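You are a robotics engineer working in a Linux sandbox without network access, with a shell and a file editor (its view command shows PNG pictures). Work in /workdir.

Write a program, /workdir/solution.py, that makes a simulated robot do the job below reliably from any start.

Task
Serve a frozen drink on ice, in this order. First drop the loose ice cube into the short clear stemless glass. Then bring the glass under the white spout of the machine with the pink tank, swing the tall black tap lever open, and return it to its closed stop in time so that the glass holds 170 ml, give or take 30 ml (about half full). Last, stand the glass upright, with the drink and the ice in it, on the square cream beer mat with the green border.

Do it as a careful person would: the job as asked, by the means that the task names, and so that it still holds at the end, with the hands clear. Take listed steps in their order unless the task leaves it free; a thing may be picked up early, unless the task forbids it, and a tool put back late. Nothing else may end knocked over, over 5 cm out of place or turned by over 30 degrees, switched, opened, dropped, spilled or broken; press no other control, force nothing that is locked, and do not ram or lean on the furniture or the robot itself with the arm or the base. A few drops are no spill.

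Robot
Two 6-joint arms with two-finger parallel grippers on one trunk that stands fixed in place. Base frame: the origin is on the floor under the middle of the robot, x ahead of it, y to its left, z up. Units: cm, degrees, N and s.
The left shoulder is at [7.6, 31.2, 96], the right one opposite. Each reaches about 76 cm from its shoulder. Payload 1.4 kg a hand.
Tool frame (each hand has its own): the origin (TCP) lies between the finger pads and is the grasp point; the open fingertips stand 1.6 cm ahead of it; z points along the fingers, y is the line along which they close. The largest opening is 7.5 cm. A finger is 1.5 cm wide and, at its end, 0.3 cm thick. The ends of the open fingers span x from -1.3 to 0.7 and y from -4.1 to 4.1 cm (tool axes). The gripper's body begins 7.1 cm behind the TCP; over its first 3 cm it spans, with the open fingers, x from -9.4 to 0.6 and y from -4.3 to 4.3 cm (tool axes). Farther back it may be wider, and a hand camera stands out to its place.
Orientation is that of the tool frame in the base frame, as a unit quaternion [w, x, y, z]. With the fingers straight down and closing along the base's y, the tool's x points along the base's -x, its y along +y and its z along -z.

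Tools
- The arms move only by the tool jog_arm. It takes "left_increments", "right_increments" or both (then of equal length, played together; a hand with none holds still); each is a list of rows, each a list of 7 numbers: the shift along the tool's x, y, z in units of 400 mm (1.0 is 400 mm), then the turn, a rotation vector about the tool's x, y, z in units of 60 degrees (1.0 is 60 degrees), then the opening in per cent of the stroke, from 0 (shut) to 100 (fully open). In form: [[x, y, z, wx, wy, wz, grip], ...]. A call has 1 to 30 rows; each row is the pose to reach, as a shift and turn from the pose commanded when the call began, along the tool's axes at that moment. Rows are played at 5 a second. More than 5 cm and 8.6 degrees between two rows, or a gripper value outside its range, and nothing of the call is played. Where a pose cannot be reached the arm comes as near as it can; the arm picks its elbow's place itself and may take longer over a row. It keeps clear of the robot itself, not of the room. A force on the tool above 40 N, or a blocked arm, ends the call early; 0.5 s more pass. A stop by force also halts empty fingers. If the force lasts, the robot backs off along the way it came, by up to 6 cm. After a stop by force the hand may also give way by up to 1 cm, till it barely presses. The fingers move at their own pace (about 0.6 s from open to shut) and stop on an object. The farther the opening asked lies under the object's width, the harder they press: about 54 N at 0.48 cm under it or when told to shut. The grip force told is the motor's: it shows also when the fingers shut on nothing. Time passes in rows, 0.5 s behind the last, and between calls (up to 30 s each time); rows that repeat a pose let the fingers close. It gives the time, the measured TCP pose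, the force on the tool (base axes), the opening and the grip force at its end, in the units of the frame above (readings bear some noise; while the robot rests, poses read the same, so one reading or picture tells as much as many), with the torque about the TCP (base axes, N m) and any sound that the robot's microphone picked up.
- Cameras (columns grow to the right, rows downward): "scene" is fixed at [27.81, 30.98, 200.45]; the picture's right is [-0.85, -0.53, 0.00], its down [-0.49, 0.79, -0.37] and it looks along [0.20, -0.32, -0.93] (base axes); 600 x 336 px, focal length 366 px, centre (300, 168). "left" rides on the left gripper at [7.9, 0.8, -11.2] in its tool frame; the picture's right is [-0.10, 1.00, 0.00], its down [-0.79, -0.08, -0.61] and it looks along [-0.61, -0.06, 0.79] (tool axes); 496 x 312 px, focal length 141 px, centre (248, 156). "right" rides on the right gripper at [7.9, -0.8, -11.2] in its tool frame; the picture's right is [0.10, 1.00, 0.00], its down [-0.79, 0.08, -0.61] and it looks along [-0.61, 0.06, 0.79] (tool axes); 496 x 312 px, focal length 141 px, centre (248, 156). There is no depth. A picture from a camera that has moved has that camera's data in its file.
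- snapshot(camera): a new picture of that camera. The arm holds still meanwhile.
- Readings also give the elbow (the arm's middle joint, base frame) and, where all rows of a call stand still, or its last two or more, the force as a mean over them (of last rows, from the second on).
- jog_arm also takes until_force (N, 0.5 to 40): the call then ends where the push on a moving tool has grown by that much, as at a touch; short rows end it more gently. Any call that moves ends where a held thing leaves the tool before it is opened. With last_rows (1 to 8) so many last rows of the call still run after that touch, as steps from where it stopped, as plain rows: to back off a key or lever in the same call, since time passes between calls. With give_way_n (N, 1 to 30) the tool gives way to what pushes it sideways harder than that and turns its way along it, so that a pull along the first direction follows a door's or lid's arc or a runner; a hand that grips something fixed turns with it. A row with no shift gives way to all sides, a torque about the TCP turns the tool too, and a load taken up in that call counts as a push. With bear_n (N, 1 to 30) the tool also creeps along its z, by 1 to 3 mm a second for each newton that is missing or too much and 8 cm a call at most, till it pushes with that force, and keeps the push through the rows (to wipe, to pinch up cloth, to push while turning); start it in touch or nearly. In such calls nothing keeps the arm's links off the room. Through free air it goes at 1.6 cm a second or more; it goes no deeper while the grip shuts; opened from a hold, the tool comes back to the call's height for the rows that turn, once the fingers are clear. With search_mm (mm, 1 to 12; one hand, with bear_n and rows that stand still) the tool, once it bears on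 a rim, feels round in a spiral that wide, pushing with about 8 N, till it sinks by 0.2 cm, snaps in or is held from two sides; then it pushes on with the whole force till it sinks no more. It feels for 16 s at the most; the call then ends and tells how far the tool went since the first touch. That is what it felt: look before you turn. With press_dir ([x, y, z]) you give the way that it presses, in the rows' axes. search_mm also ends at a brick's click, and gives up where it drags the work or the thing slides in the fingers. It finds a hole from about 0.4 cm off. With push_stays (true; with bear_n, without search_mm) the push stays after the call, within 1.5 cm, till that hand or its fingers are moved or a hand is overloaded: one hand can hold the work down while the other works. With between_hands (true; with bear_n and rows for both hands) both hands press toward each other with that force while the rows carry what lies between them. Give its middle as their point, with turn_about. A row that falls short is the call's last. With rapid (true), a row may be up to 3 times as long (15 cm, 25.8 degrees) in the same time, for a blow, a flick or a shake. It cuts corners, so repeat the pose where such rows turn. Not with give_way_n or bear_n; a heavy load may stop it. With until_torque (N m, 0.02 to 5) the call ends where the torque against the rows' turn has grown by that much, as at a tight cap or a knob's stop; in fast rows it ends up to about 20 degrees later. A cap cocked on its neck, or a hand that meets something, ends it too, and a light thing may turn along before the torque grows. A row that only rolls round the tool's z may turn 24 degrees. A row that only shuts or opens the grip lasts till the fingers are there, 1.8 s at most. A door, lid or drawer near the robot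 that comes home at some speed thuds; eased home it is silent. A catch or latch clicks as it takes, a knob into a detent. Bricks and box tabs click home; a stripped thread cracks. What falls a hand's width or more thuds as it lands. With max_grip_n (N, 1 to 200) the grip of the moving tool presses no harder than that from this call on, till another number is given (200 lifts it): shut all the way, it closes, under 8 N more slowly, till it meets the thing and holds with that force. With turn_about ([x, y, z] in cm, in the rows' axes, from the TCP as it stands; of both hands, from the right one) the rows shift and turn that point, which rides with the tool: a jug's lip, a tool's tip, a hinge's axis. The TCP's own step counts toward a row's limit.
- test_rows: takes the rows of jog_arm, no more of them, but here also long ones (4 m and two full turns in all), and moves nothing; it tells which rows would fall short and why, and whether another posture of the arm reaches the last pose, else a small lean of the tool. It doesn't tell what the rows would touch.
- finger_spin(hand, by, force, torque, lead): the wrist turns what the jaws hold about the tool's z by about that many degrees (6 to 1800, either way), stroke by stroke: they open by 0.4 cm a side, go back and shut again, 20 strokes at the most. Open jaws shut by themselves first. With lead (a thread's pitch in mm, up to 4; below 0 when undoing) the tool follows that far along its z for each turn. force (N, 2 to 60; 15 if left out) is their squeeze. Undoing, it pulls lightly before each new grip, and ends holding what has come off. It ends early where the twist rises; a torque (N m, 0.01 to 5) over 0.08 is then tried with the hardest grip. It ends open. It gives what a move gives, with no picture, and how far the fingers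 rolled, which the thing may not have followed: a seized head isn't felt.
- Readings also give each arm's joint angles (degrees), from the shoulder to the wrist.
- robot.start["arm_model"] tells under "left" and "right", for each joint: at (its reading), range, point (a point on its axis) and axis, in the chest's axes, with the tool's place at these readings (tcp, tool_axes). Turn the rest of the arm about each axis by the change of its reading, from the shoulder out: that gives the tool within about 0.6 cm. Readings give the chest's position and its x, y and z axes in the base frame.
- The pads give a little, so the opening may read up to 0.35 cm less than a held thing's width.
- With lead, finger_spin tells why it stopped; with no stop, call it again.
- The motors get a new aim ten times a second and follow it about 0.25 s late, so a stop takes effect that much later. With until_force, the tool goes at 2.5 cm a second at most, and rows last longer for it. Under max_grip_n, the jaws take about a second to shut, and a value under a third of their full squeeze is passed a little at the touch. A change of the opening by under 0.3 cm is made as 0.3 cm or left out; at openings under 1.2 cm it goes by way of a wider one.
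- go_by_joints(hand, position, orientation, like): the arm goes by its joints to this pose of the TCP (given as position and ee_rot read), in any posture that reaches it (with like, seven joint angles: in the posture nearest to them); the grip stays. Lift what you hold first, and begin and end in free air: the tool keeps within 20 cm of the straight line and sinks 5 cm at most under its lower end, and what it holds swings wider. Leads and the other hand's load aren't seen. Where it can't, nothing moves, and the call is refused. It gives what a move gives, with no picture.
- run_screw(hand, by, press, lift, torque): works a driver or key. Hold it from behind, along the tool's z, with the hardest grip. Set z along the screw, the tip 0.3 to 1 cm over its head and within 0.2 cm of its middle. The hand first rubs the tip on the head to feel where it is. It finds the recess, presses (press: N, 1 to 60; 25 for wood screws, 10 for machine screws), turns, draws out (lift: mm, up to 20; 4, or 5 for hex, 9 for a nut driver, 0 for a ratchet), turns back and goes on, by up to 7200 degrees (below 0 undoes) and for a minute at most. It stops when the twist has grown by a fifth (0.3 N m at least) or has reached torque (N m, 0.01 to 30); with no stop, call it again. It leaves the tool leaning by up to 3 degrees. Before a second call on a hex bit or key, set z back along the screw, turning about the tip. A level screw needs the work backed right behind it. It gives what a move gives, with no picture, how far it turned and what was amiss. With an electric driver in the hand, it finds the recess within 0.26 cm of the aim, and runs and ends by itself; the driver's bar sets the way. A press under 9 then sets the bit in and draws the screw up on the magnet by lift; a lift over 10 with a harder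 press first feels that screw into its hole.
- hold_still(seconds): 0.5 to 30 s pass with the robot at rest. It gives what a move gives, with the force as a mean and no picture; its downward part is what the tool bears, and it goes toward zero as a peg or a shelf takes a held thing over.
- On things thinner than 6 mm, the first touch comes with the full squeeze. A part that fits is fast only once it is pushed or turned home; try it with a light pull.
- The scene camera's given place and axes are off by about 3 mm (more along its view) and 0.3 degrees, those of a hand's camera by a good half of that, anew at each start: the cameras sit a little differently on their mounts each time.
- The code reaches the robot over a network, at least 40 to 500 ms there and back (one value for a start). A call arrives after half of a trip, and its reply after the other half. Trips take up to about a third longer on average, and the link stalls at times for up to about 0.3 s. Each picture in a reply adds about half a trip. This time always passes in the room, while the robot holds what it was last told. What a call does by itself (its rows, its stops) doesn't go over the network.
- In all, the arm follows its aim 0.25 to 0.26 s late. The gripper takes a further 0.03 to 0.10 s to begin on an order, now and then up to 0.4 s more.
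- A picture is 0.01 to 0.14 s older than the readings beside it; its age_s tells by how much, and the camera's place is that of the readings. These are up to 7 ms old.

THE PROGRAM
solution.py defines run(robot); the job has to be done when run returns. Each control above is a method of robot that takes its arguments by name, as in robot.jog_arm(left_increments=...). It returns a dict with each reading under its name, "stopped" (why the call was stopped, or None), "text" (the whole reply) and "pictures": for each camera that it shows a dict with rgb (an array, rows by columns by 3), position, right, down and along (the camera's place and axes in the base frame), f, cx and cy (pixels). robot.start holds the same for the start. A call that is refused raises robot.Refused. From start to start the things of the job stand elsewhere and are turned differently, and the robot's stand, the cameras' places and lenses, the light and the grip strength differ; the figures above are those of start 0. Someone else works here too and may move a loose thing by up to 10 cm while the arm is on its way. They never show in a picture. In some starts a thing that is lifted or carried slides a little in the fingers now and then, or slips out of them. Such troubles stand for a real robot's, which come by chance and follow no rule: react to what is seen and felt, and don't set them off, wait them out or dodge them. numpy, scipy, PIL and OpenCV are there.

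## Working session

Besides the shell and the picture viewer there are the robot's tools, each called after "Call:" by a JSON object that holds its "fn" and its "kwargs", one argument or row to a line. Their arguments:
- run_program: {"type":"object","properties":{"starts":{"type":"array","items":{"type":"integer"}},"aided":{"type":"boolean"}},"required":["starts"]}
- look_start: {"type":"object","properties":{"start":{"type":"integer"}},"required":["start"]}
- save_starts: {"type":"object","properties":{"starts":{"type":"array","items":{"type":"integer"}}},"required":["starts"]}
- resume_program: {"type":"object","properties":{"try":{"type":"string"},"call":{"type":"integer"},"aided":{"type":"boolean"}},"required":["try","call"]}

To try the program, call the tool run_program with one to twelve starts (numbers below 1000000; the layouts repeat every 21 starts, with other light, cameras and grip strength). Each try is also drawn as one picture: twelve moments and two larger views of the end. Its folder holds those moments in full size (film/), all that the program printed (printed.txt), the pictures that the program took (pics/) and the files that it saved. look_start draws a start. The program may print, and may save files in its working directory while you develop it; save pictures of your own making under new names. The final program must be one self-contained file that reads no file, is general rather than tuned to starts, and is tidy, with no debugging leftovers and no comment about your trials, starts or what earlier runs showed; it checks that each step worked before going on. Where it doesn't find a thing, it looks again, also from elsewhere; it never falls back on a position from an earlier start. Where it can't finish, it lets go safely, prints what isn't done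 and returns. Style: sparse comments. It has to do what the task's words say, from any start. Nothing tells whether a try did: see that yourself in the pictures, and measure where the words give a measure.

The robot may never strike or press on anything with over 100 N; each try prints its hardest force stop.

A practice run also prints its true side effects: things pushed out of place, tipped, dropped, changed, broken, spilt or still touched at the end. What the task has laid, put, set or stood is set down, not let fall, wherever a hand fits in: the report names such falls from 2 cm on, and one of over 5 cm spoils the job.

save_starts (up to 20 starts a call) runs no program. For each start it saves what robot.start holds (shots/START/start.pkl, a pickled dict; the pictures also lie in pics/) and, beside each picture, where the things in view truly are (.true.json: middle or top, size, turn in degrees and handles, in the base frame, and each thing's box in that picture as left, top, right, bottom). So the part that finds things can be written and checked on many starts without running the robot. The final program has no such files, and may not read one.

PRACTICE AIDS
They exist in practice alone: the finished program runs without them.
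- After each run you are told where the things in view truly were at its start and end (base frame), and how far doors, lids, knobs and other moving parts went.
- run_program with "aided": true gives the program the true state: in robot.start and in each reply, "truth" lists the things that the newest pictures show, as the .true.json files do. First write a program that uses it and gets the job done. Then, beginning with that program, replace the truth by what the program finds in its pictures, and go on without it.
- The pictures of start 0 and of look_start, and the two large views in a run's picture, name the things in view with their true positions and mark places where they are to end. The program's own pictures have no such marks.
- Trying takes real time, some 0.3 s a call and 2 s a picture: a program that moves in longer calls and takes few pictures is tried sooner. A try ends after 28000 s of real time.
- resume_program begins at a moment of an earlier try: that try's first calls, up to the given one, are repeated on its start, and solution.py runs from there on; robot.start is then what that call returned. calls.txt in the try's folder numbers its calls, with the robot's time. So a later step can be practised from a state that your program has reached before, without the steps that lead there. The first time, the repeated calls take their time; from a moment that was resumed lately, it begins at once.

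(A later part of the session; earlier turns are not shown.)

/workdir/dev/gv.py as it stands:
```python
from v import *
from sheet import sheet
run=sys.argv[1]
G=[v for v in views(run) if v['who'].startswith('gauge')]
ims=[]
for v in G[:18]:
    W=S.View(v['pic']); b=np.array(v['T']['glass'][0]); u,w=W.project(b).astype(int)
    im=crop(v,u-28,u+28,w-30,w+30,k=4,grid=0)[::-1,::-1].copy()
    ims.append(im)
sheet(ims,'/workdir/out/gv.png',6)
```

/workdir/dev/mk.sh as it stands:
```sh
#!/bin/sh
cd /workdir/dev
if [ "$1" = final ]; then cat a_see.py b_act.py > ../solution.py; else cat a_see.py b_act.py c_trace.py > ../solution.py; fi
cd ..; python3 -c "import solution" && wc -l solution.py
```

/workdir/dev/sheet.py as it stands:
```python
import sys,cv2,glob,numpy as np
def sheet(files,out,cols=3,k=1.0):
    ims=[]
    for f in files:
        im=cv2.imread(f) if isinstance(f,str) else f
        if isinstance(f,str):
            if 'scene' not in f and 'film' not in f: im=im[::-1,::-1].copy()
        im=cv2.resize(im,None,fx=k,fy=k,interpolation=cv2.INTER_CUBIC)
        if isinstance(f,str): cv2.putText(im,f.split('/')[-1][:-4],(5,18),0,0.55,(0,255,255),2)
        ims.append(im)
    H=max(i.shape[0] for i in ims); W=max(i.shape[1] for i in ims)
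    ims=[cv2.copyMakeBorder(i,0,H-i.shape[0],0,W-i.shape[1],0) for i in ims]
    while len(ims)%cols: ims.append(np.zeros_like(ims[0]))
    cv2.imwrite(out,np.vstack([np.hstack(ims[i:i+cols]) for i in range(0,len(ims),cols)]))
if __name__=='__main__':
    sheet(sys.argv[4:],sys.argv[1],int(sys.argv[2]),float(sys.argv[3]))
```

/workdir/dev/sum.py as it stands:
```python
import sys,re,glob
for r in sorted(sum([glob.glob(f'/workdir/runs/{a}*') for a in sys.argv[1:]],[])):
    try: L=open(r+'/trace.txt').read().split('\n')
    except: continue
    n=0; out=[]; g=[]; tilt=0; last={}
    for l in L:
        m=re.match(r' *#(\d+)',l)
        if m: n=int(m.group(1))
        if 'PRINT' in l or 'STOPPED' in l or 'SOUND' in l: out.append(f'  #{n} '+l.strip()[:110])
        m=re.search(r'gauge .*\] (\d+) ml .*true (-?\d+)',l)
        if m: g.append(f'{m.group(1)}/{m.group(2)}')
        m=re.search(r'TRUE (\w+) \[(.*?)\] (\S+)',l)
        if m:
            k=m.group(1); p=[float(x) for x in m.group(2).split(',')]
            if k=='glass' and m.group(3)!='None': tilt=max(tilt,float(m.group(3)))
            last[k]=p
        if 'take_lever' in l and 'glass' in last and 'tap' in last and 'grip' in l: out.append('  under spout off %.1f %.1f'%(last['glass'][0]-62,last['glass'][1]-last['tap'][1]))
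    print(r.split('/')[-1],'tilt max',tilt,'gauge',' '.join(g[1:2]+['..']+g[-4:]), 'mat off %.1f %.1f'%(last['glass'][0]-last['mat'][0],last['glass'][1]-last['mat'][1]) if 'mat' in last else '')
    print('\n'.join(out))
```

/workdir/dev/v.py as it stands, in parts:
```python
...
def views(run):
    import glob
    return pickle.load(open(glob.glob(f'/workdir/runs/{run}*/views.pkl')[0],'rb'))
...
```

```bash
cd /workdir; python3 dev/sum.py 022; grep -B12 -A12 "STOPPED" runs/022_start0/trace.txt | grep -v "snap\| look\|TRUE cube" | cut -c1-150;  cd dev; python3 gv.py 022_start0; grep gauge /workdir/runs/022_start0/trace.txt | grep ml | awk '{print $(NF-5),$NF}' | tr '\n' ';'
```

```text
022_start0 tilt max 4.0 gauge 82/100 .. 135/141 164/154 160/162 150/162 mat off -0.2 0.3
  #65 STOPPED stopped in row 6 (right hand): the held thing left the tool; the commanded pose is now the measured
  #66 PRINT Setback: the right arm stopped in row 6 (right hand): the held thing left the tool; the commanded pose i
  under spout off 0.0 0.2
  #194 PRINT Served about 150 ml on ice.
022_start12 tilt max 3.0 gauge 92/100 .. 136/146 171/158 169/170 166/170 mat off 0.2 -0.4
  #48 SOUND ['heard: thud']
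  under spout off 0.2 0.5
  #174 PRINT Served about 166 ml on ice.
022_start22 tilt max 3.0 gauge 87/83 .. 144/141 159/150 170/162 167/162 mat off 0.8 0.6
  #82 SOUND ['heard: thud']
  under spout off -0.3 0.4
  #187 PRINT Served about 167 ml on ice.
022_start26 tilt max 3.0 gauge 127/125 .. 138/154 170/170 177/179 177/179 mat off 0.2 0.1
  under spout off 0.1 0.1
  #199 PRINT Served about 177 ml on ice.
022_start36 tilt max 3.0 gauge 119/108 .. 144/137 159/154 165/166 167/166 mat off 0.3 -0.3
  under spout off 4.9 -0.1
  #184 PRINT Served about 167 ml on ice.
      refine 0.26 [53.76 -4.64 90.27]
#59 t118 r [53.9 -4.5 99.4] [27.9 21.3 -0.1] trim [ 0.   0.  -0.5  0.   0.   0. ] w 7.5 F [3.0, 2.7, 1.4] reach<take_glass<bring_to_spout
#60 t119 r [53.9 -4.6 99.5] [28.1 21.2 -0.1] trim [-0.1 -0.   0.1  0.2 -0.2  0.1] w 7.5 F [5.8, 3.4, -1.2] reach<take_glass<bring_to_spout
#61 t121 r [53.7 -4.6 98.2] [27.9 20.4 -0. ] trim [-0.1 -0.  -0.4  0.2 -0.2  0.1] w 7.5 F [0.2, 0.1, 2.3] reach<take_glass<bring_to_spout
#62 t122 r [53.7 -4.6 97.5] [27.8 20.9 -0.1] trim [-0.  -0.  -0.7 -0.1  0.3  0.1] w 7.5 F [-1.4, -0.3, 2.1] reach<take_glass<bring_to_spout
#63 t123 r [53.7 -4.6 97.4] [28.4 21.1  0.1] trim [ 0.   0.  -0.4 -0.   0.4  0.3] w 7.5 F [-3.4, -1.2, -0.4] reach<take_glass<bring_to_spout
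#64 t124 r [53.8 -4.6 97.8] [28.  20.9  0. ] trim [ 0.2  0.  -0.1 -0.1  0.3 -0. ] w 7.5 F [-4.8, -1.5, -1.3] reach<take_glass<bring_to_spout
      TRUE glass [53.9, -4.6, 94.6] 0 None
#65 t126 r [53.8 -4.6 97.8] [28.1 21.1 -0. ] trim [ 0.2  0.  -0.1 -0.1  0.3 -0. ] w 6.8 F [-2.9, -1.2, 0.7] grip<take_glass<bring_to_spout
      TRUE glass [54.2, -4.6, 94.6] 0 None
      STOPPED stopped in row 6 (right hand): the held thing left the tool; the commanded pose is now the measured 
#66 t129 r [ 54.1  -4.5 100.5] [28.2 21.2  0.1] trim [0. 0. 0. 0. 0. 0.] w 5.97 F [0.9, 1.1, -1.1] reach<carry<bring_to_spout
PRINT Setback: the right arm stopped in row 6 (right hand): the held thing left the tool; the commanded pose is now the measured one
      TRUE glass [53.9, -4.8, 95.6] 1 None
#67 t130 r [ 53.9  -4.6 101.5] [28.  22.4 -0. ] trim [0. 0. 0. 0. 0. 0.] w 5.97 F [-0.9, -1.0, -4.0] make_safe
      TRUE glass [54.2, -4.6, 94.6] 1 None
#68 t133 r [ 54.   -4.5 100.5] [28.1 20.   0.1] trim [0. 0. 0. 0. 0. 0.] w 5.97 F [0.7, 0.4, 1.8] set_down<make_safe
      TRUE glass [54.3, -4.6, 94.6] 1 None
#69 t135 r [ 54.   -4.5 100.4] [28.1 19.2 -0. ] trim [0. 0. 0. 0. 0. 0.] w 5.97 F [-1.9, -0.5, 1.2] set_down<make_safe
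0 67;82 100;103 112;115 125;135 141;164 154;160 162;150 162;
```

```bash
cd /workdir && sh dev/mk.sh final && awk 'length>120{print FILENAME": "FNR": "length}' solution.py; python3 -m pyflakes solution.py 2>&1 | head; sed -n '/^GRIP_HEIGHT/,/def sight_glass/p' solution.py
```

```text
1134 solution.py
solution.py: 337: 121
solution.py: 526: 121
python3.13: No module named pyflakes
GRIP_HEIGHT = 7.6
CARRY_GAP = 2.0
CARRY_PITCH = {'left': 25, 'right': 21}
SHUT, WIDE = -6, 35
POSTS = [(20, 39, 115, 45), (10, 33, 113, 50), (2, 42, 113, 48), (32, 44, 113, 42)]


def surest(found, least, lead=1.0):
    """The best candidate's pose, if it is good enough and well ahead of those elsewhere."""
    if not found or found[0][0] < least:
        return None
    score, pose = found[0]
    return None if any(apart(p, pose) > 3 and s * lead > score for s, p in found[1:]) else pose


def swung(grip, angle):
    """The hand's pose once it has pulled the lever over by this angle."""
    swing, handle = turn([0, -angle, 0]), HANDLE - PIVOT
    return grip[0] - handle + swing @ handle, swing @ grip[1]


def shows_ice(view, glass, least, within=1.5):
    """Whether the cube is seen at the bottom of the glass."""
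    sight = unit(glass + 1.7 * UP - view.eye)
    return any(score > least and np.linalg.norm(np.cross(ice[:3] - view.eye, sight)) < within
               for score, ice in find_ice(view, glass, within, glass[2] + 0.5))


class Job:
    def __init__(self, robot):
        self.robot = robot
        self.left, self.right = Arm(robot, 'left'), Arm(robot, 'right')
        self.machine = self.glass = self.mat = None
        self.level, self.iced = 0.0, False
        self.cube = self.hang = self.pitch = self.first_width = self.lever = None
        self.setbacks = 0

    def other(self, arm):
        return self.right if arm is self.left else self.left

    def use(self, arm):
        self.other(arm).park()
        return arm

    # Places and ways

    def tray_gap(self, place):
        return np.linalg.norm(np.maximum(abs(place[..., :2] - self.machine[:2]) - TRAY_HALF, 0), axis=-1)

    def floor(self, place):
        return COUNTER + TRAY * (self.tray_gap(place) == 0)

    def standing(self, place):
        return np.r_[place[:2], self.floor(place)]

    def leeway(self, place, heading, half_width):
        """The gap between the fixed things and the lane that a hand needs on its way to the place."""
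        offset = self.machine[:2] + KEEP_OFF[:, :2] - place[:2]
        ahead = offset @ toward(heading)[:2] - KEEP_OFF[:, 3]
        aside = abs(offset @ toward(heading + 90)[:2]) - half_width
        return (np.where(ahead > 0, np.hypot(ahead, np.maximum(aside, 0)), aside) - KEEP_OFF[:, 2]).min()

    def aim(self, arm, place):
        straight = arm.bearing(place)
        swerves = span(25 if self.tray_gap(place) > 0 else 0, 2.5)
        return straight + max(swerves, key=lambda s: min(self.leeway(place, straight + s, 6.3), 2) - 0.04 * abs(s))

    def pointing_at(self, arm, place, back, up, steepest, flattest, stretch=50.6):
        """A pose short of the place and over it, as steep as the arm can; None if it can't."""
        heading = self.aim(arm, place)
        position = place[:3] - back * toward(heading) + UP * up
        poses = ((position, facing(heading, pitch)) for pitch in range(steepest, flattest - 1, -1))
        return next((pose for pose in poses if arm.reaches(*pose, stretch)), None)

    # Looking round

    def locate(self, name, find, first, post=0):
        """Looks over the counter from one place after another till the thing shows."""
        posts = np.roll(POSTS, -post - self.setbacks // 2, 0)
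        for arm in (first, self.other(first)):
            self.use(arm).withdraw()
            for post in posts:
                arm.travel(arm.post(*post))
                place = find(arm.look())
                if place is not None:
                    return place
        arm.park()
        place = find(View(self.robot.snapshot(camera='scene')['pictures']['scene']))
        if place is None:
            raise Setback(f'the {name} is not to be seen')
        return place

    def see_glass(self, view, near=None, radius=12.0):
        floor = COUNTER if near is None else self.floor(near)
        if self.level > 2.5:
            return surest(find_drink(view, near, radius, floor), 0.55)
        found = find_glass(view, near, radius, floor)
        glass = surest(found, 0.33, 1.2)
        if glass is None and self.iced:  # against clutter the glass is faint, but the cube in it shows
            return next((place for score, place in found if score > 0.15 and shows_ice(view, place, 0.6)), None)
        return glass

    def locate_glass(self):
        def find(view):
            place = self.see_glass(view)
            if place is None and self.setbacks:
                place = self.see_glass(view, self.machine, 6)
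            return None if place is None else view.at_height(place + 4 * UP, self.floor(place) + 4) - 4 * UP
        self.glass = self.locate('glass', find, self.right)

    def locate_ice(self):
        def find(view):
            ice = surest(find_ice(view), 0.7 if self.setbacks % 2 else 0.8)
            return None if ice is None else view.at_height(ice, COUNTER + ICE / 2)
        return self.locate('ice cube', find, self.left, 1)

    def see_mat(self, view):
        mat = surest(find_mat(view), 0.5 if self.setbacks else 0.65)
        return None if mat is None else view.at_height(mat, COUNTER + 0.15)[:3]

    def sight_machine(self, near):
        view = self.right.look()
        machine = surest(find_machine(view, near), 0.5)
        if machine is not None:
            self.machine = self.right.level_by(view, machine, COUNTER, 1.0 if near is None else 3.0)
        return machine is not None

    def face_machine(self):
        self.use(self.right).travel((self.machine + [-17, 0, 30], facing(0, 20)))
        if not self.sight_machine(self.machine):
            raise Setback('the lever is not to be seen')

    def survey(self):
        for arm in (self.left, self.right):
            if not arm.votes.any():
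                arm.unfold()
                arm.look()
        for post in ((5, 34, 118, 20), (15, 30, 118, 24), (-8, 32, 118, 24)):
            self.use(self.right).travel(self.right.post(*post))
            if self.sight_machine(None):
                break
        else:
            raise Setback('the machine is not to be seen')
        self.face_machine()
        arm = self.use(self.left)
        arm.travel(arm.post(*POSTS[0]))
        view = arm.look()
        mat = surest(find_mat(view), 0.68)
        if mat is not None:
            arm.level_by(view, mat, COUNTER + 0.15, 1.0)

    # The glass

    def sight_glass(self, arm):
```

```bash
cd /workdir/dev && python3 - <<'EOF'
from v import *
from sheet import sheet
ims=[]
for r in ('016_start1','018_start3','019_start12','021_start15','022_start0','020_start16'):
    v=views(r)[0]; ims.append(v['pic']['rgb'][::-1,::-1,::-1].copy())
sheet(ims,'/workdir/out/gv.png',3,0.85)
EOF
```

```text
(no output)
```

View /workdir/out/gv.png

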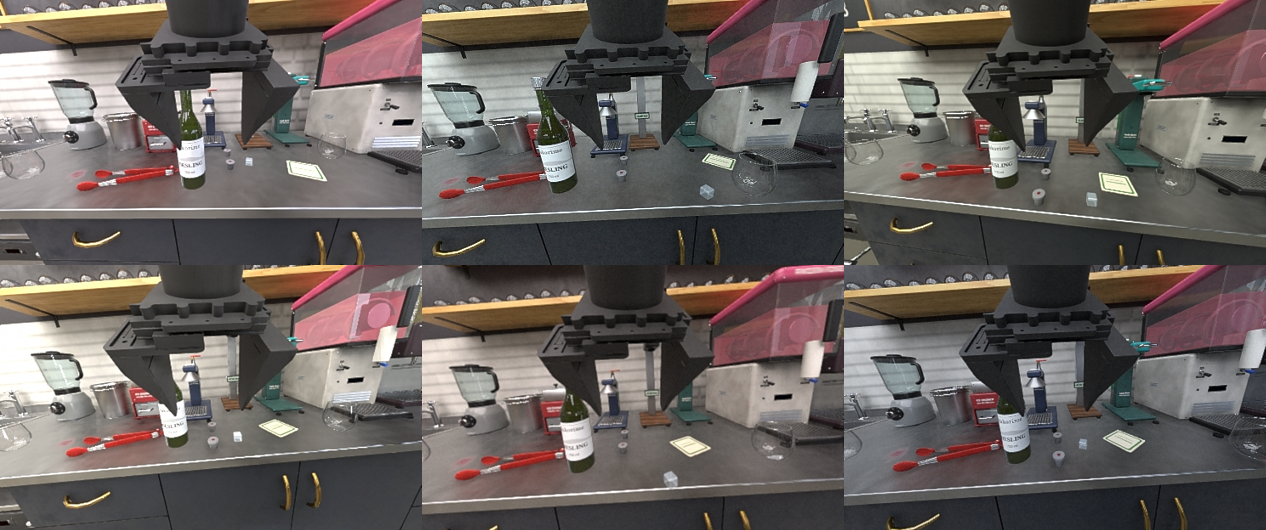

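```bash
cd /workdir && wc -l dev/a_see.py dev/b_act.py solution.py && cat dev/mk.sh && cat dev/a_see.py
```

```text
   369 dev/a_see.py
   765 dev/b_act.py
  1134 solution.py
  2268 total
#!/bin/sh
cd /workdir/dev
if [ "$1" = final ]; then cat a_see.py b_act.py > ../solution.py; else cat a_see.py b_act.py c_trace.py > ../solution.py; fi
cd ..; python3 -c "import solution" && wc -l solution.py
"""Serve a frozen drink on ice: cube into the glass, fill it at the tap, stand it on the beer mat.

Things are found by laying their outlines on the pictures. Units: cm, degrees, N, s, ml.
"""
from contextlib import suppress

import cv2
import numpy as np
from scipy.interpolate import PchipInterpolator
from scipy.spatial.transform import Rotation
from scipy.stats import theilslopes

COUNTER = 90.0
EDGE = 46.0  # the nearest that the counter comes
TRAY = 3.0
ICE = 2.4
MAT = 9.4
GLASS_HEIGHT = 9.2
GLASS_RADIUS = PchipInterpolator([0, 0.6, 1.5, 2.5, 3.5, 5, 6.5, 8, 9.2],
                                 [2.05, 2.55, 3.17, 3.56, 3.78, 3.77, 3.54, 3.25, 3.08])
DRINK_RADIUS = PchipInterpolator([0.4, 1.2, 2.2, 3.1, 4, 5, 6, 9.2], [1.74, 2.54, 3.48, 3.67, 3.8, 3.65, 3.48, 2.95])
SERVING = 170.0
UP = np.array([0.0, 0.0, 1.0])

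# The machine, from the point of the counter under its spout.
SET_BACK = 16.0
PIVOT = np.array([-2.5, 0.0, 31.0])
HANDLE = np.array([-2.8, 0.0, 39.5])
TRAY_HALF = np.array([6.0, 9.0])
KEEP_OFF = np.array([  # x, y, radius, and how far ahead of its grasp point a hand can meet it
    [0, 0, 1.8, 1.5], [4.3, 7.5, 1, 1.5], [2.5, 10.5, 0, -7], *[[x, 11.5, 0, 1.5] for x in (6, 10, 14, 18)],
    [-7, 74, 3.7, 4]])
MACHINE_EDGES = [  # two ends and the darker side
    *[edge for s in (-1, 1) for edge in (
        ([-3.3, 1.4 * s, 31.5], [-3.3, 1.4 * s, 41.3], [0, -s, 0]),
        ([0, 1.8 * s, 25.5], [0, 1.8 * s, 30.5], [0, s, 0]),
        ([6, 3.4 * s, 12.6], [6, 3.4 * s, 14.4], [0, -s, 0]),
        ([6, -3.1, 13.5 + 1.15 * s], [6, 3.1, 13.5 + 1.15 * s], [0, 0, -s]),
        ([6, 11.5 * s, 5], [6, 11.5 * s, 25], [0, s, 0]),
        ([6, 4 * s, 26.6], [6, 10.5 * s, 26.6], [0, 0, 1]))],
    ([-3.5, -1.1, 41.6], [-3.5, 1.1, 41.6], [0, 0, -1]),
    ([-3.5, -1.1, 31.0], [-3.5, 1.1, 31.0], [0, 0, 1])]


# Geometry

def unit(v):
    return v / (np.linalg.norm(v, axis=-1, keepdims=True) + 1e-9)


def toward(heading):
    a = np.radians(heading)
    return np.stack([np.cos(a), np.sin(a), 0 * a], -1)


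def heading_of(v):
    return np.degrees(np.arctan2(v[..., 1], v[..., 0]))


def apart(a, b):
    return np.linalg.norm(a[..., :2] - b[..., :2], axis=-1)


def span(half, step):
    n = round(half / step)
    return np.arange(-n, n + 1) * step


def grid(*axes):
    return np.stack(np.meshgrid(*axes, indexing='ij'), -1).reshape(-1, len(axes)).astype(float)


def turn(degrees):
    return Rotation.from_rotvec(degrees, degrees=True).as_matrix()


def degrees_of(matrix):
    return Rotation.from_matrix(matrix).as_rotvec(degrees=True)


def facing(heading, pitch):
    """Tool axes for fingers that point along the heading, pitched down, and close level."""
    z = toward(heading) * np.cos(np.radians(pitch)) - UP * np.sin(np.radians(pitch))
    y = toward(heading + 90.0)
    return np.stack([np.cross(y, z), y, z], 1)


def volume(level):
    """The drink in the glass when it stands this high with the cube afloat."""
    z = np.linspace(0.3, max(level, 0.3), 60)
    return max(np.mean(np.pi * GLASS_RADIUS(z) ** 2) * (z[-1] - z[0]) - ICE ** 3, 0.0)


# Pictures

class View:
    """A picture with its camera's place and axes."""

    def __init__(self, picture):
        self.rgb = picture['rgb'].astype(np.float32)
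        self.eye = np.array(picture['position'], float)
        self.axes = np.array([picture['right'], picture['down'], picture['along']], float)
        self.f = picture['f']
        self.centre = np.array([picture['cx'], picture['cy']]) - 0.5

    def project(self, points):
        d = (points - self.eye) @ self.axes.T
        return self.centre + self.f * d[..., :2] / np.maximum(d[..., 2:], 0.01)

    def sample(self, image, points):
        uv = np.clip(self.project(points), -9, 9999).astype(np.float32)
        return cv2.remap(image, uv[..., 0], uv[..., 1], cv2.INTER_LINEAR)

    def around(self, image, places, radius, count=12):
        """The image on a circle about each place, square to the line of sight."""
        sight = unit(places - self.eye)[:, None]
        across = unit(np.cross(UP, sight))
        a = np.linspace(0, 2 * np.pi, count, endpoint=False)[:, None]
        return self.sample(image, places[:, None] + radius * (across * np.cos(a) + np.cross(sight, across) * np.sin(a)))

    def at_height(self, pose, height):
        """The pose, slid along the line of sight to this height."""
        return np.r_[self.eye + (pose[:3] - self.eye) * (height - self.eye[2]) / (pose[2] - self.eye[2]), pose[3:]]

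    def match(self, field, outline, poses):
        """How well the outline lies on the field's edges, for each pose."""
        image, fold = field
        scores = []
        for i in range(0, len(poses), 3000):
            points, normals, weights = outline(self.eye, poses[i:i + 3000])
            n = normals @ self.axes[0] + 1j * (normals @ self.axes[1])
            n = (n / (abs(n) + 1e-9))[..., None] ** fold
            seen = self.sample(image, points)
            weights = np.atleast_3d(weights)
            fit = (seen[..., 0::2] * n.real + seen[..., 1::2] * n.imag) * weights
            scores.append(fit.sum((1, 2)) / weights.sum((1, 2)))
        return np.concatenate(scores)

    def refine(self, field, outline, pose, stages, middle=0.0):
        """Grid searches about the pose; a stage gives (half, step) along the sight, across, up and in yaw."""
        sight = unit(pose[:3] + UP * middle - self.eye)
        across = unit(np.cross(UP, sight))
        basis = np.eye(len(pose))
        basis[:3, :3] = sight, across, np.cross(sight, across)
        for stage in stages:
            poses = pose + grid(*[span(*s) for s in stage]) @ basis
            scores = self.match(field, outline, poses)
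            pose = poses[scores.argmax()]
        return scores.max(), pose

    def line_planes(self):
        """Normals and lengths of the straight lines in a hand's picture, without the gripper's own."""
        grey = np.sqrt(self.rgb.mean(2))
        grey = np.clip(grey / np.percentile(grey, 98) * 240, 0, 255).astype(np.uint8)
        grey = cv2.resize(grey, None, fx=2, fy=2, interpolation=cv2.INTER_CUBIC)
        lines = cv2.createLineSegmentDetector(cv2.LSD_REFINE_STD, 0.6, 0.6, 1.0).detect(grey)[0]
        ends = (np.zeros((0, 2, 2)) if lines is None else lines.reshape(-1, 2, 2)) / 2 - 0.25 - self.centre
        length = np.linalg.norm(ends[:, 0] - ends[:, 1], axis=1)
        u, v = ends.mean(1).T
        keep = (length > 12) & ((abs(u) > 118) | (v < np.maximum(abs(u) - 55, 0) - 26))
        rays = ends[keep] / self.f @ self.axes[:2] + self.axes[2]
        return unit(np.cross(rays[:, 0], rays[:, 1])), length[keep]


def blur(image, sigma):
    return cv2.GaussianBlur(image, (0, 0), sigma)


def step_field(image, floor):
    """Edges, pointing to the darker side; a slope of `floor` a pixel counts half."""
    image = blur(image, 0.8)
    slope = -np.dstack([cv2.Sobel(image, -1, 1, 0), cv2.Sobel(image, -1, 0, 1)]) / 8
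    return slope / (np.linalg.norm(slope, axis=2, keepdims=True) + floor), 1


def line_field(view):
    """Faint dark lines and faint bright lines; clutter and hard edges count little."""
    grey = blur(np.sqrt(view.rgb.mean(2) + 4), 0.9)
    x, y, xx, yy, xy = (cv2.Sobel(grey, -1, *order) for order in ((1, 0), (0, 1), (2, 0), (0, 2), (1, 1)))
    size = np.hypot(xx - yy, 2 * xy)
    faint = 6 * np.percentile(size, 30) + 1e-3
    gain = 2 * faint / (faint ** 2 + 0.5 * size ** 2 + blur(size ** 2, 3) + 0.3 * (x * x + y * y))
    lines = np.dstack([(xx - yy) * gain, 2 * xy * gain])
    dark = np.clip((xx + yy) / (size + 1e-6), -1, 1)[..., None]
    return np.dstack([lines * np.maximum(dark, 0), lines * np.minimum(dark, 0)]).astype(np.float32), 2


def pinkness(view):
    r, g, _ = (view.rgb + 1).transpose(2, 0, 1)
    return r - g * np.median((r / g)[::4, ::4])


# Outlines: points, the normals that they show in the picture, and weights

def yawed(points, poses):
    c, s = np.cos(np.radians(poses[:, 3:4])), np.sin(np.radians(poses[:, 3:4]))
    x, y, z = points.T
    return np.stack([c * x - s * y, s * x + c * y, z + 0 * c], -1)


def cube_outline(eye, poses):
    faces = [(a * np.eye(3)[i], b * np.eye(3)[i - 1]) for i in range(3) for a in (-1, 1) for b in (-1, 1)]
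    a, b = np.repeat(np.array(faces), 3, 0).transpose(1, 0, 2)
    along = np.cross(a, b)
    rounded = ICE / 2 - 0.13
    points = poses[:, None, :3] + yawed((a + b) * rounded + along * np.tile([-0.7, 0, 0.7], 12)[:, None], poses)
    sight = unit(points - eye)
    a, b, along = (yawed(v, poses) for v in (a, b, along))
    normals = np.cross(sight, along)
    normals *= np.sign((normals * (a + b)).sum(-1, keepdims=True))
    outermost = (sight * a).sum(-1) * (sight * b).sum(-1) < 0
    return points, normals, outermost * np.linalg.norm(normals, axis=-1)


def mat_outline(eye, poses):
    out = np.repeat(toward(np.arange(4) * 90.0), 9, 0)
    along = np.cross(UP, out)
    glare = 0.002 * np.linalg.norm(poses[0, :3] - eye)
    points = poses[:, None, :3] + yawed(out * (MAT / 2 + glare) + along * np.tile(span(4, 1), 4)[:, None], poses)
    return points, np.cross(points - eye, yawed(along, poses)), np.ones(points.shape[:2])


def wall_outline(eye, poses, radius, z):
    r, slope = radius(z), radius(z, 1)
    d = eye - poses
    cos = (r - slope * (z - d[:, 2:])) / np.hypot(d[:, :1], d[:, 1:2])
    sides = []
    for side in (1, -1):
        out = toward(heading_of(d)[:, None] + side * np.degrees(np.arccos(np.clip(cos, -1, 1))))
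        wall = out * r[:, None] + UP * z[:, None]
        length = np.minimum(np.linalg.norm(np.gradient(wall, axis=1), axis=2), 1.5)
        sides.append((wall + poses[:, None], out - UP * slope[:, None], length * (abs(cos) < 1) + 1e-6))
    return [np.concatenate(part, 1) for part in zip(*sides)]


def glass_outline(eye, poses):
    heights = np.r_[np.linspace(0.15, 1.5, 6), np.linspace(1.9, 9.0, 20)]
    points, normals, weights = wall_outline(eye, poses, GLASS_RADIUS, heights)
    parts = [(points, normals, weights[..., None] * [1, 0])]
    out = toward(np.arange(0, 360, 10.0))
    for radius, height, weight in ((3.08, GLASS_HEIGHT - 0.05, 0.18), (2.05, 0.35, 0.05)):
        ring = poses[:, None] + out * radius + UP * height
        parts.append((ring, np.cross(ring - eye, np.cross(UP, out)), np.full((len(poses), len(out), 2), weight)))
    return [np.concatenate(part, 1) for part in zip(*parts)]


def drink_outline(level):
    heights = np.linspace(1.0, max(level - 0.5, 2.4), 18)
    return lambda eye, poses: wall_outline(eye, poses, DRINK_RADIUS, heights)


def machine_outline(eye, poses):
    start, end, darker = (np.repeat(np.array(part, float), 8, 0) for part in zip(*MACHINE_EDGES))
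    points = poses[:, None] + start + (end - start) * np.tile(np.linspace(0, 1, 8), len(MACHINE_EDGES))[:, None]
    normals = np.cross(points - eye, end - start)
    normals *= np.sign((normals * darker).sum(-1, keepdims=True))
    return points, normals, np.tile(np.linalg.norm(end - start, axis=1) ** 0.5, (len(poses), 1))


# Finders: each gives its candidates as (score, pose), the best first

def counter_grid(step, height, near=None, radius=12.0):
    if near is None:
        return grid(np.arange(EDGE - 1, EDGE + 32, step), np.arange(-40, 52, step), [height])
    return grid(near[0] + span(radius, step), near[1] + span(radius, step), [height])


def peaks(places, scores, count, gap):
    scores = scores.copy()
    for _ in range(count):
        best = scores.argmax()
        if np.isfinite(scores[best]):
            yield places[best]
            scores[apart(places, places[best]) < gap] = -np.inf


def ranked(found):
    return sorted(found, key=lambda candidate: -candidate[0])


def find_ice(view, near=None, radius=12.0, floor=COUNTER):
    r, g, b = np.log(view.rgb + 10).transpose(2, 0, 1)
    icy = b + blur(b - r, 0.8)
    smooth, red, field = blur(icy, 1.0), blur(r - g, 0.8), step_field(icy, 0.02)
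    places = counter_grid(0.35, floor + ICE / 2, near, radius)
    inside = np.hstack([view.around(smooth, places, 0.85, 8), view.around(smooth, places, 0.3, 4)])
    outside = view.around(smooth, places, 2.4, 16)
    contrast = np.percentile(inside, 20, 1) - np.percentile(outside, 75, 1)
    contrast[(outside == 0).sum(1) > 3] = -np.inf
    found = []
    for place in peaks(places, contrast, 6, 2.5):
        score, pose = view.refine(field, cube_outline, np.r_[place, 0], [
            [(1.5, 1.5), (0.6, 0.15), (0.6, 0.15), (45, 9)], [(1.6, 0.2), (0.1, 0.05), (0.1, 0.05), (9, 3)]])
        centre = pose[None, :3]
        spot = max(view.around(red, centre, size).max() for size in (0.2, 0.5, 0.8))
        if spot - np.median(view.around(red, centre, 2.4)) < 0.1:
            found.append((score, pose))
    return ranked(found)


def fit_mat(view, place):
    green = view.rgb[..., 1]
    field = step_field(green, 0.045 * np.percentile(green, 99))
    return view.refine(field, mat_outline, np.r_[place[:2], COUNTER + 0.15, 0], [
        [(3, 1), (1.5, 0.3), (1.2, 0.2), (45, 6)], [(1.8, 0.3), (0.3, 0.1), (0.3, 0.1), (4, 2)],
        [(0.4, 0.1), (0.08, 0.04), (0.08, 0.04), (1, 0.5)]])


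def find_mat(view):
    places = counter_grid(0.7, COUNTER + 0.15)
    green, out = blur(view.rgb[..., 1], 1.0), toward(np.arange(0, 360, 22.5))
    inside = view.sample(green, places[:, None] + np.vstack([out * 2.8, out[::2] * 1.4]))
    outside = view.sample(green, places[:, None] + out * 7.4)
    found = (fit_mat(view, place) for place in peaks(places, inside.mean(1) - np.percentile(outside, 60, 1), 3, 4))
    return ranked((score, pose) for score, pose in found if abs(pose[2] - COUNTER) < 2.5)


def find_glass(view, near=None, radius=12.0, floor=COUNTER):
    field = line_field(view)
    places = counter_grid(0.35, floor, near, radius)

    def evidence(score, pose):
        return score * np.sqrt(view.f / np.maximum((pose + 4 * UP - view.eye) @ view.axes[2], 8))

    found = []
    for place in peaks(places, evidence(view.match(field, glass_outline, places), places), 5, 1.5):
        score, pose = view.refine(field, glass_outline, place, [
            [(1.6, 0.4), (0.45, 0.15), (0.75, 0.15)], [(0.5, 0.1), (0.12, 0.04), (0.15, 0.05)]], 4)
        found.append((evidence(score, pose), pose))
    return ranked(found)


def drink_level(view, base):
    """Fits a plane to the drink's top, for it sloshes under the tap."""
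    z, u = np.arange(1.0, GLASS_HEIGHT, 0.04), span(0.88, 0.055)
    across = unit(np.cross(UP, base - view.eye))
    pink = view.sample(pinkness(view), base + (DRINK_RADIUS(z)[:, None] * u)[..., None] * across + UP * z[:, None, None])
    body = np.percentile(np.median(pink, 1), 90)
    if body < 15:
        return 0.0
    top = ((pink > 0.5 * body) * z[:, None]).max(0)
    tilts = grid(span(1.5, 0.05), np.arange(0, 1.6, 0.04))
    rest = top - tilts @ [u, np.sqrt(1 - u * u)]
    levels = np.median(rest, 1)
    return levels[np.minimum(abs(rest - levels[:, None]), 0.3).sum(1).argmin()]


def fit_drink(view, base, level, reach):
    """The filled glass near a given place: score and place."""
    return view.refine(step_field(pinkness(view), 4.0), drink_outline(level), base, [
        [(3 * reach, reach / 2), (reach, reach / 6), (reach, reach / 6)], [(0.6, 0.1), (0.15, 0.05), (0.2, 0.05)]], 3)


def find_drink(view, near=None, radius=12.0, floor=COUNTER):
    pink = blur(pinkness(view), 1.0)
    places = counter_grid(0.5, floor, near, radius)
    inside = np.percentile(view.around(pink, places + 3 * UP, 2.0), 25, 1)
    outside = np.percentile(view.around(pink, places + 3 * UP, 5.0), 60, 1)
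    return ranked(fit_drink(view, place, 5.5, 0.9) for place in peaks(places, inside - outside, 3, 3))


def find_machine(view, near=None, radius=2.0):
    field = step_field(np.log(view.rgb[..., 1] + 20), 0.04)
    if near is None:
        places = grid(EDGE + SET_BACK + np.arange(-4, 11), np.arange(-50, 0, 0.25), COUNTER + span(1.2, 0.3))
    else:
        places = near + grid(span(radius, 0.5), span(radius, 0.2), span(1.2, 0.2))
    place = places[view.match(field, machine_outline, places).argmax()]
    return [view.refine(field, machine_outline, place, [[(0.8, 0.1), (0.25, 0.05), (0.25, 0.05)]], 25)]
```

```bash
cd /workdir && sed -n 1,330p dev/b_act.py
```

```text
# The arms

OPEN = 7.5
HAND = np.array([  # balls about the half-open fingers, the body and the camera: tool x, y, z and radius
    *[[x, side * y, z, r] for side in (-1, 1) for x, y, z, r in (
        (-0.3, 2.4, 0.6, 1.0), (-1.0, 2.6, -2.5, 1.5), *[(x, 4.1, -5.6, 1.1) for x in (-0.4, -2, -4, -6, -8.6)])],
    [-4.4, 0, -10, 6.0], [8.5, 0.8, -12, 2.8], [3, 0, -13, 3.0]])
TWISTS = grid(*[span(8, 1)] * 3)


class Setback(Exception):
    """A step went wrong, and may be tried again."""


def drawn_back(place, heading, x):
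    """The place, drawn back against the heading till it lies no farther out than x."""
    ahead = toward(heading)
    return place[:3] - ahead * max(place[0] - x, 0) / max(ahead[0], 0.5)


class Arm:
    """Takes and gives true poses: the motors' readings are set right by what the hand's camera sees."""

    def __init__(self, robot, side):
        self.robot, self.side = robot, side
        self.inward = -1 if side == 'left' else 1
        self.foot = np.array([6.0, -30.0 * self.inward, 0.0])
        self.reading = robot.start
        self.sent = self.read()
        self.twist = np.eye(3)
        self.votes = np.zeros(len(TWISTS))
        self.rise, self.rise_weight = 0.0, 0.0
        self.trim, self.sag = np.zeros(6), 0.0
        self.opening = OPEN
        self.holding = None
        self.parked = self.astray = False

    def read(self):
        w, *xyz = self.reading[self.side + '_ee_rot']
        return np.array(self.reading[self.side + '_position'], float), Rotation.from_quat([*xyz, w]).as_matrix()

    def pose(self):
        position, axes = self.read()
        return position + UP * self.rise, axes @ self.twist

    def for_motors(self, position, axes):
        out = toward(self.bearing(position))
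        return (position + self.trim[:3] + self.sag * (UP + 0.33 * out) - UP * self.rise,
                turn(self.trim[3:] + 1.6 * self.sag * np.cross(out, UP)) @ axes @ self.twist.T)

    def width(self):
        return self.reading[self.side + '_grip_width']

    def bearing(self, place):
        return heading_of(place[:3] - self.foot)

    def reaches(self, position, axes, stretch=50.6):
        """Whether the pose leaves the elbow bent, for a straight arm shakes, and the wrist within its range."""
        axes = axes @ self.twist.T
        wrist = position - UP * (96 + self.rise) - self.foot - 16.65 * axes[:, 2] - 4.4 * axes[:, 0]
        out = toward(heading_of(wrist))
        pointing = unit(np.array([axes[:, 2] @ out, axes[2, 2]]))
        r, z = np.array([wrist @ out - 2, wrist[2]]) - 7.4 * pointing
        if not 13 < np.hypot(r, z) < stretch:
            return False
        bend = np.arccos((r * r + z * z - 26.4 ** 2 - 25.22 ** 2) / (2 * 26.4 * 25.22))
        forearm = np.arctan2(r, z) - np.arctan2(25.22 * np.sin(bend), 26.4 + 25.22 * np.cos(bend)) + bend
        return abs(np.degrees(np.arctan2(*pointing) - forearm) - 13.76) < 84

    def post(self, inward, distance, height, pitch):
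        heading = self.inward * inward
        return self.foot + toward(heading) * distance + UP * height, facing(heading, pitch)

    def play(self, poses, **options):
        origin, axes = self.sent
        rows = [[*(p - origin) @ axes / 40, *degrees_of(axes.T @ r) / 60, self.opening / OPEN * 100] for p, r in poses]
        self.reading = self.robot.jog_arm(**{self.side + '_increments': np.array(rows).tolist()}, **options)
        self.sent, self.parked = poses[-1], False
        if self.reading['stopped'] or 'out of reach' in self.reading['text']:
            self.sent, self.trim, self.astray = self.read(), np.zeros(6), True
            raise Setback(f"the {self.side} arm {self.reading['stopped'] or 'fell short'}")

    def glide(self, pose, pace=3.0):
        (start, axes), (end, end_axes) = self.sent, self.for_motors(*pose)
        swing = degrees_of(axes.T @ end_axes)
        count = min(int(1.5 * max(np.linalg.norm(end - start), np.linalg.norm(swing) / 2) / pace) + 2, 30)
        t = np.arange(1, count + 1) / count
        self.play([(start + (end - start) * u, axes @ turn(swing * u)) for u in t * t * (3 - 2 * t)])

    def travel(self, pose):
        if pose is None:
            raise Setback(f'the {self.side} arm cannot reach')
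        self.trim = np.zeros(6)
        self.glide(pose)

    def come_to(self, pose):
        """Lines up over the counter's edge first, so that the hand goes in lengthwise."""
        if pose is not None:
            position, axes = pose
            if position[0] > EDGE + 4 and abs((self.pose()[0] - position) @ axes[:, 1]) > 6:
                self.travel((drawn_back(position, heading_of(axes[:, 2]), EDGE + 4), axes))
        self.travel(pose)

    def reach(self, pose, tolerance=0.25, pace=2.0):
        """Goes there, and makes up for friction: the hand stays low on its way up or inward, high on its way down."""
        step = pose[0] - self.pose()[0]
        self.trim[2] = np.clip(np.clip(step[2], -0.5, 0.8) + max(-step @ toward(self.bearing(pose[0])), 0), -0.5, 0.9)
        self.glide(pose, pace)
        limit = np.repeat([2.0, 4.0], 3)
        for _ in range(4):
            position, axes = self.pose()
            miss = np.r_[pose[0] - position, degrees_of(pose[1] @ axes.T)]
            if np.linalg.norm(miss[:3] * [1, 1, 0.7]) < tolerance and np.linalg.norm(miss[3:]) < 2.5:
                break
            self.trim = np.clip(self.trim + 0.9 * miss, -limit, limit)
            self.glide(pose, 1.0)

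    def grip(self, opening, force=40):
        self.opening = opening
        self.play([self.sent] * 4, max_grip_n=force)
        return self.width()

    def rest(self):
        for _ in range(5):
            before = self.read()[0]
            self.reading = self.robot.hold_still(seconds=0.5)
            if np.linalg.norm(self.read()[0] - before) < 0.12:
                break

    def unfold(self):
        inward = self.inward * self.bearing(self.read()[0])
        self.travel(self.post(inward, 27, 104, 72))
        self.travel(self.post(inward / 2, 28, 107, 66))
        self.park()

    def withdraw(self):
        position, axes = self.pose()
        heading = heading_of(axes[:, 2])
        if position[0] > EDGE - 3 and position[2] < COUNTER + 10:
            position[2] = COUNTER + 12
            while position[0] > EDGE and not self.reaches(position, axes):
                position -= toward(heading)
            self.travel((position, axes))
        if position[0] > EDGE + 4:
            position[2] = max(position[2], COUNTER + 14)
            self.travel((drawn_back(position, heading, EDGE), axes))

    def park(self):
        if self.parked:
            return
        self.withdraw()
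        self.travel(self.post(-6, 31, 111, 50))
        if self.astray:  # a stop has left the motors' aim unknown
            *xyz, w = Rotation.from_matrix(self.sent[1]).as_quat().tolist()
            self.reading = self.robot.go_by_joints(hand=self.side, position=self.sent[0].tolist(), orientation=[w, *xyz])
        self.parked, self.astray = True, False

    def look(self, calibrate=True):
        if calibrate:
            self.rest()
        view = View(self.robot.snapshot(camera=self.side)['pictures'][self.side])
        position, axes = self.read()
        if calibrate:
            normals, lengths = view.line_planes()
            self.square_up(normals @ axes, lengths, axes)
        error = axes @ self.twist @ axes.T
        view.eye = position + error @ (view.eye - position) + UP * self.rise
        view.axes = view.axes @ error.T
        return view

    def square_up(self, normals, lengths, axes):
        """Finds the hand's true tilt: most lines in the room run along the base's axes."""
        first = not self.votes.any()
        off = np.abs(np.einsum('qij,nj->qni', axes @ turn(TWISTS), normals)).min(2)
        self.votes += np.exp(-0.5 * (off / 0.014) ** 2) @ lengths
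        best = TWISTS[self.votes.argmax()]
        known = not first and np.linalg.norm(best - degrees_of(self.twist)) < 2.5
        prior = self.twist if known else turn(best)
        twist, firmness = prior, 2000 if known else 50
        for blurry in (0.02, 0.015, 0.01, 0.01, 0.007, 0.007, 0.007):
            seen = normals @ twist.T
            along = axes[np.abs(seen @ axes.T).argmin(1)]
            miss, slope = (seen * along).sum(1), np.cross(seen, along)
            weight = lengths * np.minimum(lengths, 60) / (1 + (miss / blurry) ** 2) ** 2
            pull = slope.T @ (weight * miss) + firmness * np.radians(degrees_of(twist @ prior.T))
            step = np.linalg.solve(slope.T @ (slope * weight[:, None]) + firmness * np.eye(3), pull)
            twist = turn(-np.degrees(step)) @ twist
        self.twist = twist

    def level_by(self, view, seen, height, weight):
        """Sets the arm's height right by a thing whose height is known, and gives the thing's place after that."""
        self.rise_weight = min(self.rise_weight, 2.0) + weight
        shift = (height - seen[2]) * weight / self.rise_weight
        self.rise += shift
        view.eye = view.eye + UP * shift
        return np.r_[seen[:2], seen[2] + shift, seen[3:]]


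# The job

GRIP_HEIGHT = 7.6
CARRY_GAP = 2.0
CARRY_PITCH = {'left': 25, 'right': 21}
SHUT, WIDE = -6, 35
POSTS = [(20, 39, 115, 45), (10, 33, 113, 50), (2, 42, 113, 48), (32, 44, 113, 42)]


def surest(found, least, lead=1.0):
    """The best candidate's pose, if it is good enough and well ahead of those elsewhere."""
    if not found or found[0][0] < least:
        return None
    score, pose = found[0]
    return None if any(apart(p, pose) > 3 and s * lead > score for s, p in found[1:]) else pose


def swung(grip, angle):
    """The hand's pose once it has pulled the lever over by this angle."""
    swing, handle = turn([0, -angle, 0]), HANDLE - PIVOT
    return grip[0] - handle + swing @ handle, swing @ grip[1]


def shows_ice(view, glass, least, within=1.5):
    """Whether the cube is seen at the bottom of the glass."""
    sight = unit(glass + 1.7 * UP - view.eye)
    return any(score > least and np.linalg.norm(np.cross(ice[:3] - view.eye, sight)) < within
               for score, ice in find_ice(view, glass, within, glass[2] + 0.5))


class Job:
    def __init__(self, robot):
        self.robot = robot
        self.left, self.right = Arm(robot, 'left'), Arm(robot, 'right')
        self.machine = self.glass = self.mat = None
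        self.level, self.iced = 0.0, False
        self.cube = self.hang = self.pitch = self.first_width = self.lever = None
        self.setbacks = 0

    def other(self, arm):
        return self.right if arm is self.left else self.left

    def use(self, arm):
        self.other(arm).park()
        return arm

    # Places and ways

    def tray_gap(self, place):
        return np.linalg.norm(np.maximum(abs(place[..., :2] - self.machine[:2]) - TRAY_HALF, 0), axis=-1)

    def floor(self, place):
        return COUNTER + TRAY * (self.tray_gap(place) == 0)

    def standing(self, place):
        return np.r_[place[:2], self.floor(place)]

    def leeway(self, place, heading, half_width):
        """The gap between the fixed things and the lane that a hand needs on its way to the place."""
        offset = self.machine[:2] + KEEP_OFF[:, :2] - place[:2]
        ahead = offset @ toward(heading)[:2] - KEEP_OFF[:, 3]
        aside = abs(offset @ toward(heading + 90)[:2]) - half_width
        return (np.where(ahead > 0, np.hypot(ahead, np.maximum(aside, 0)), aside) - KEEP_OFF[:, 2]).min()

    def aim(self, arm, place):
        straight = arm.bearing(place)
        swerves = span(25 if self.tray_gap(place) > 0 else 0, 2.5)
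        return straight + max(swerves, key=lambda s: min(self.leeway(place, straight + s, 6.3), 2) - 0.04 * abs(s))

    def pointing_at(self, arm, place, back, up, steepest, flattest, stretch=50.6):
        """A pose short of the place and over it, as steep as the arm can; None if it can't."""
        heading = self.aim(arm, place)
        position = place[:3] - back * toward(heading) + UP * up
        poses = ((position, facing(heading, pitch)) for pitch in range(steepest, flattest - 1, -1))
        return next((pose for pose in poses if arm.reaches(*pose, stretch)), None)

    # Looking round

    def locate(self, name, find, first, post=0):
        """Looks over the counter from one place after another till the thing shows."""
        posts = np.roll(POSTS, -post - self.setbacks // 2, 0)
        for arm in (first, self.other(first)):
            self.use(arm).withdraw()
            for post in posts:
                arm.travel(arm.post(*post))
                place = find(arm.look())
                if place is not None:
                    return place
        arm.park()
        place = find(View(self.robot.snapshot(camera='scene')['pictures']['scene']))
        if place is None:
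            raise Setback(f'the {name} is not to be seen')
        return place

    def see_glass(self, view, near=None, radius=12.0):
        floor = COUNTER if near is None else self.floor(near)
        if self.level > 2.5:
            return surest(find_drink(view, near, radius, floor), 0.55)
        found = find_glass(view, near, radius, floor)
        glass = surest(found, 0.33, 1.2)
        if glass is None and self.iced:  # against clutter the glass is faint, but the cube in it shows
            return next((place for score, place in found if score > 0.15 and shows_ice(view, place, 0.6)), None)
        return glass

    def locate_glass(self):
        def find(view):
            place = self.see_glass(view)
            if place is None and self.setbacks:
                place = self.see_glass(view, self.machine, 6)
            return None if place is None else view.at_height(place + 4 * UP, self.floor(place) + 4) - 4 * UP
        self.glass = self.locate('glass', find, self.right)

    def locate_ice(self):
        def find(view):
            ice = surest(find_ice(view), 0.7 if self.setbacks % 2 else 0.8)
            return None if ice is None else view.at_height(ice, COUNTER + ICE / 2)
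        return self.locate('ice cube', find, self.left, 1)

    def see_mat(self, view):
        mat = surest(find_mat(view), 0.5 if self.setbacks else 0.65)
        return None if mat is None else view.at_height(mat, COUNTER + 0.15)[:3]

    def sight_machine(self, near):
        view = self.right.look()
        machine = surest(find_machine(view, near), 0.5)
        if machine is not None:
            self.machine = self.right.level_by(view, machine, COUNTER, 1.0 if near is None else 3.0)
        return machine is not None

    def face_machine(self):
```

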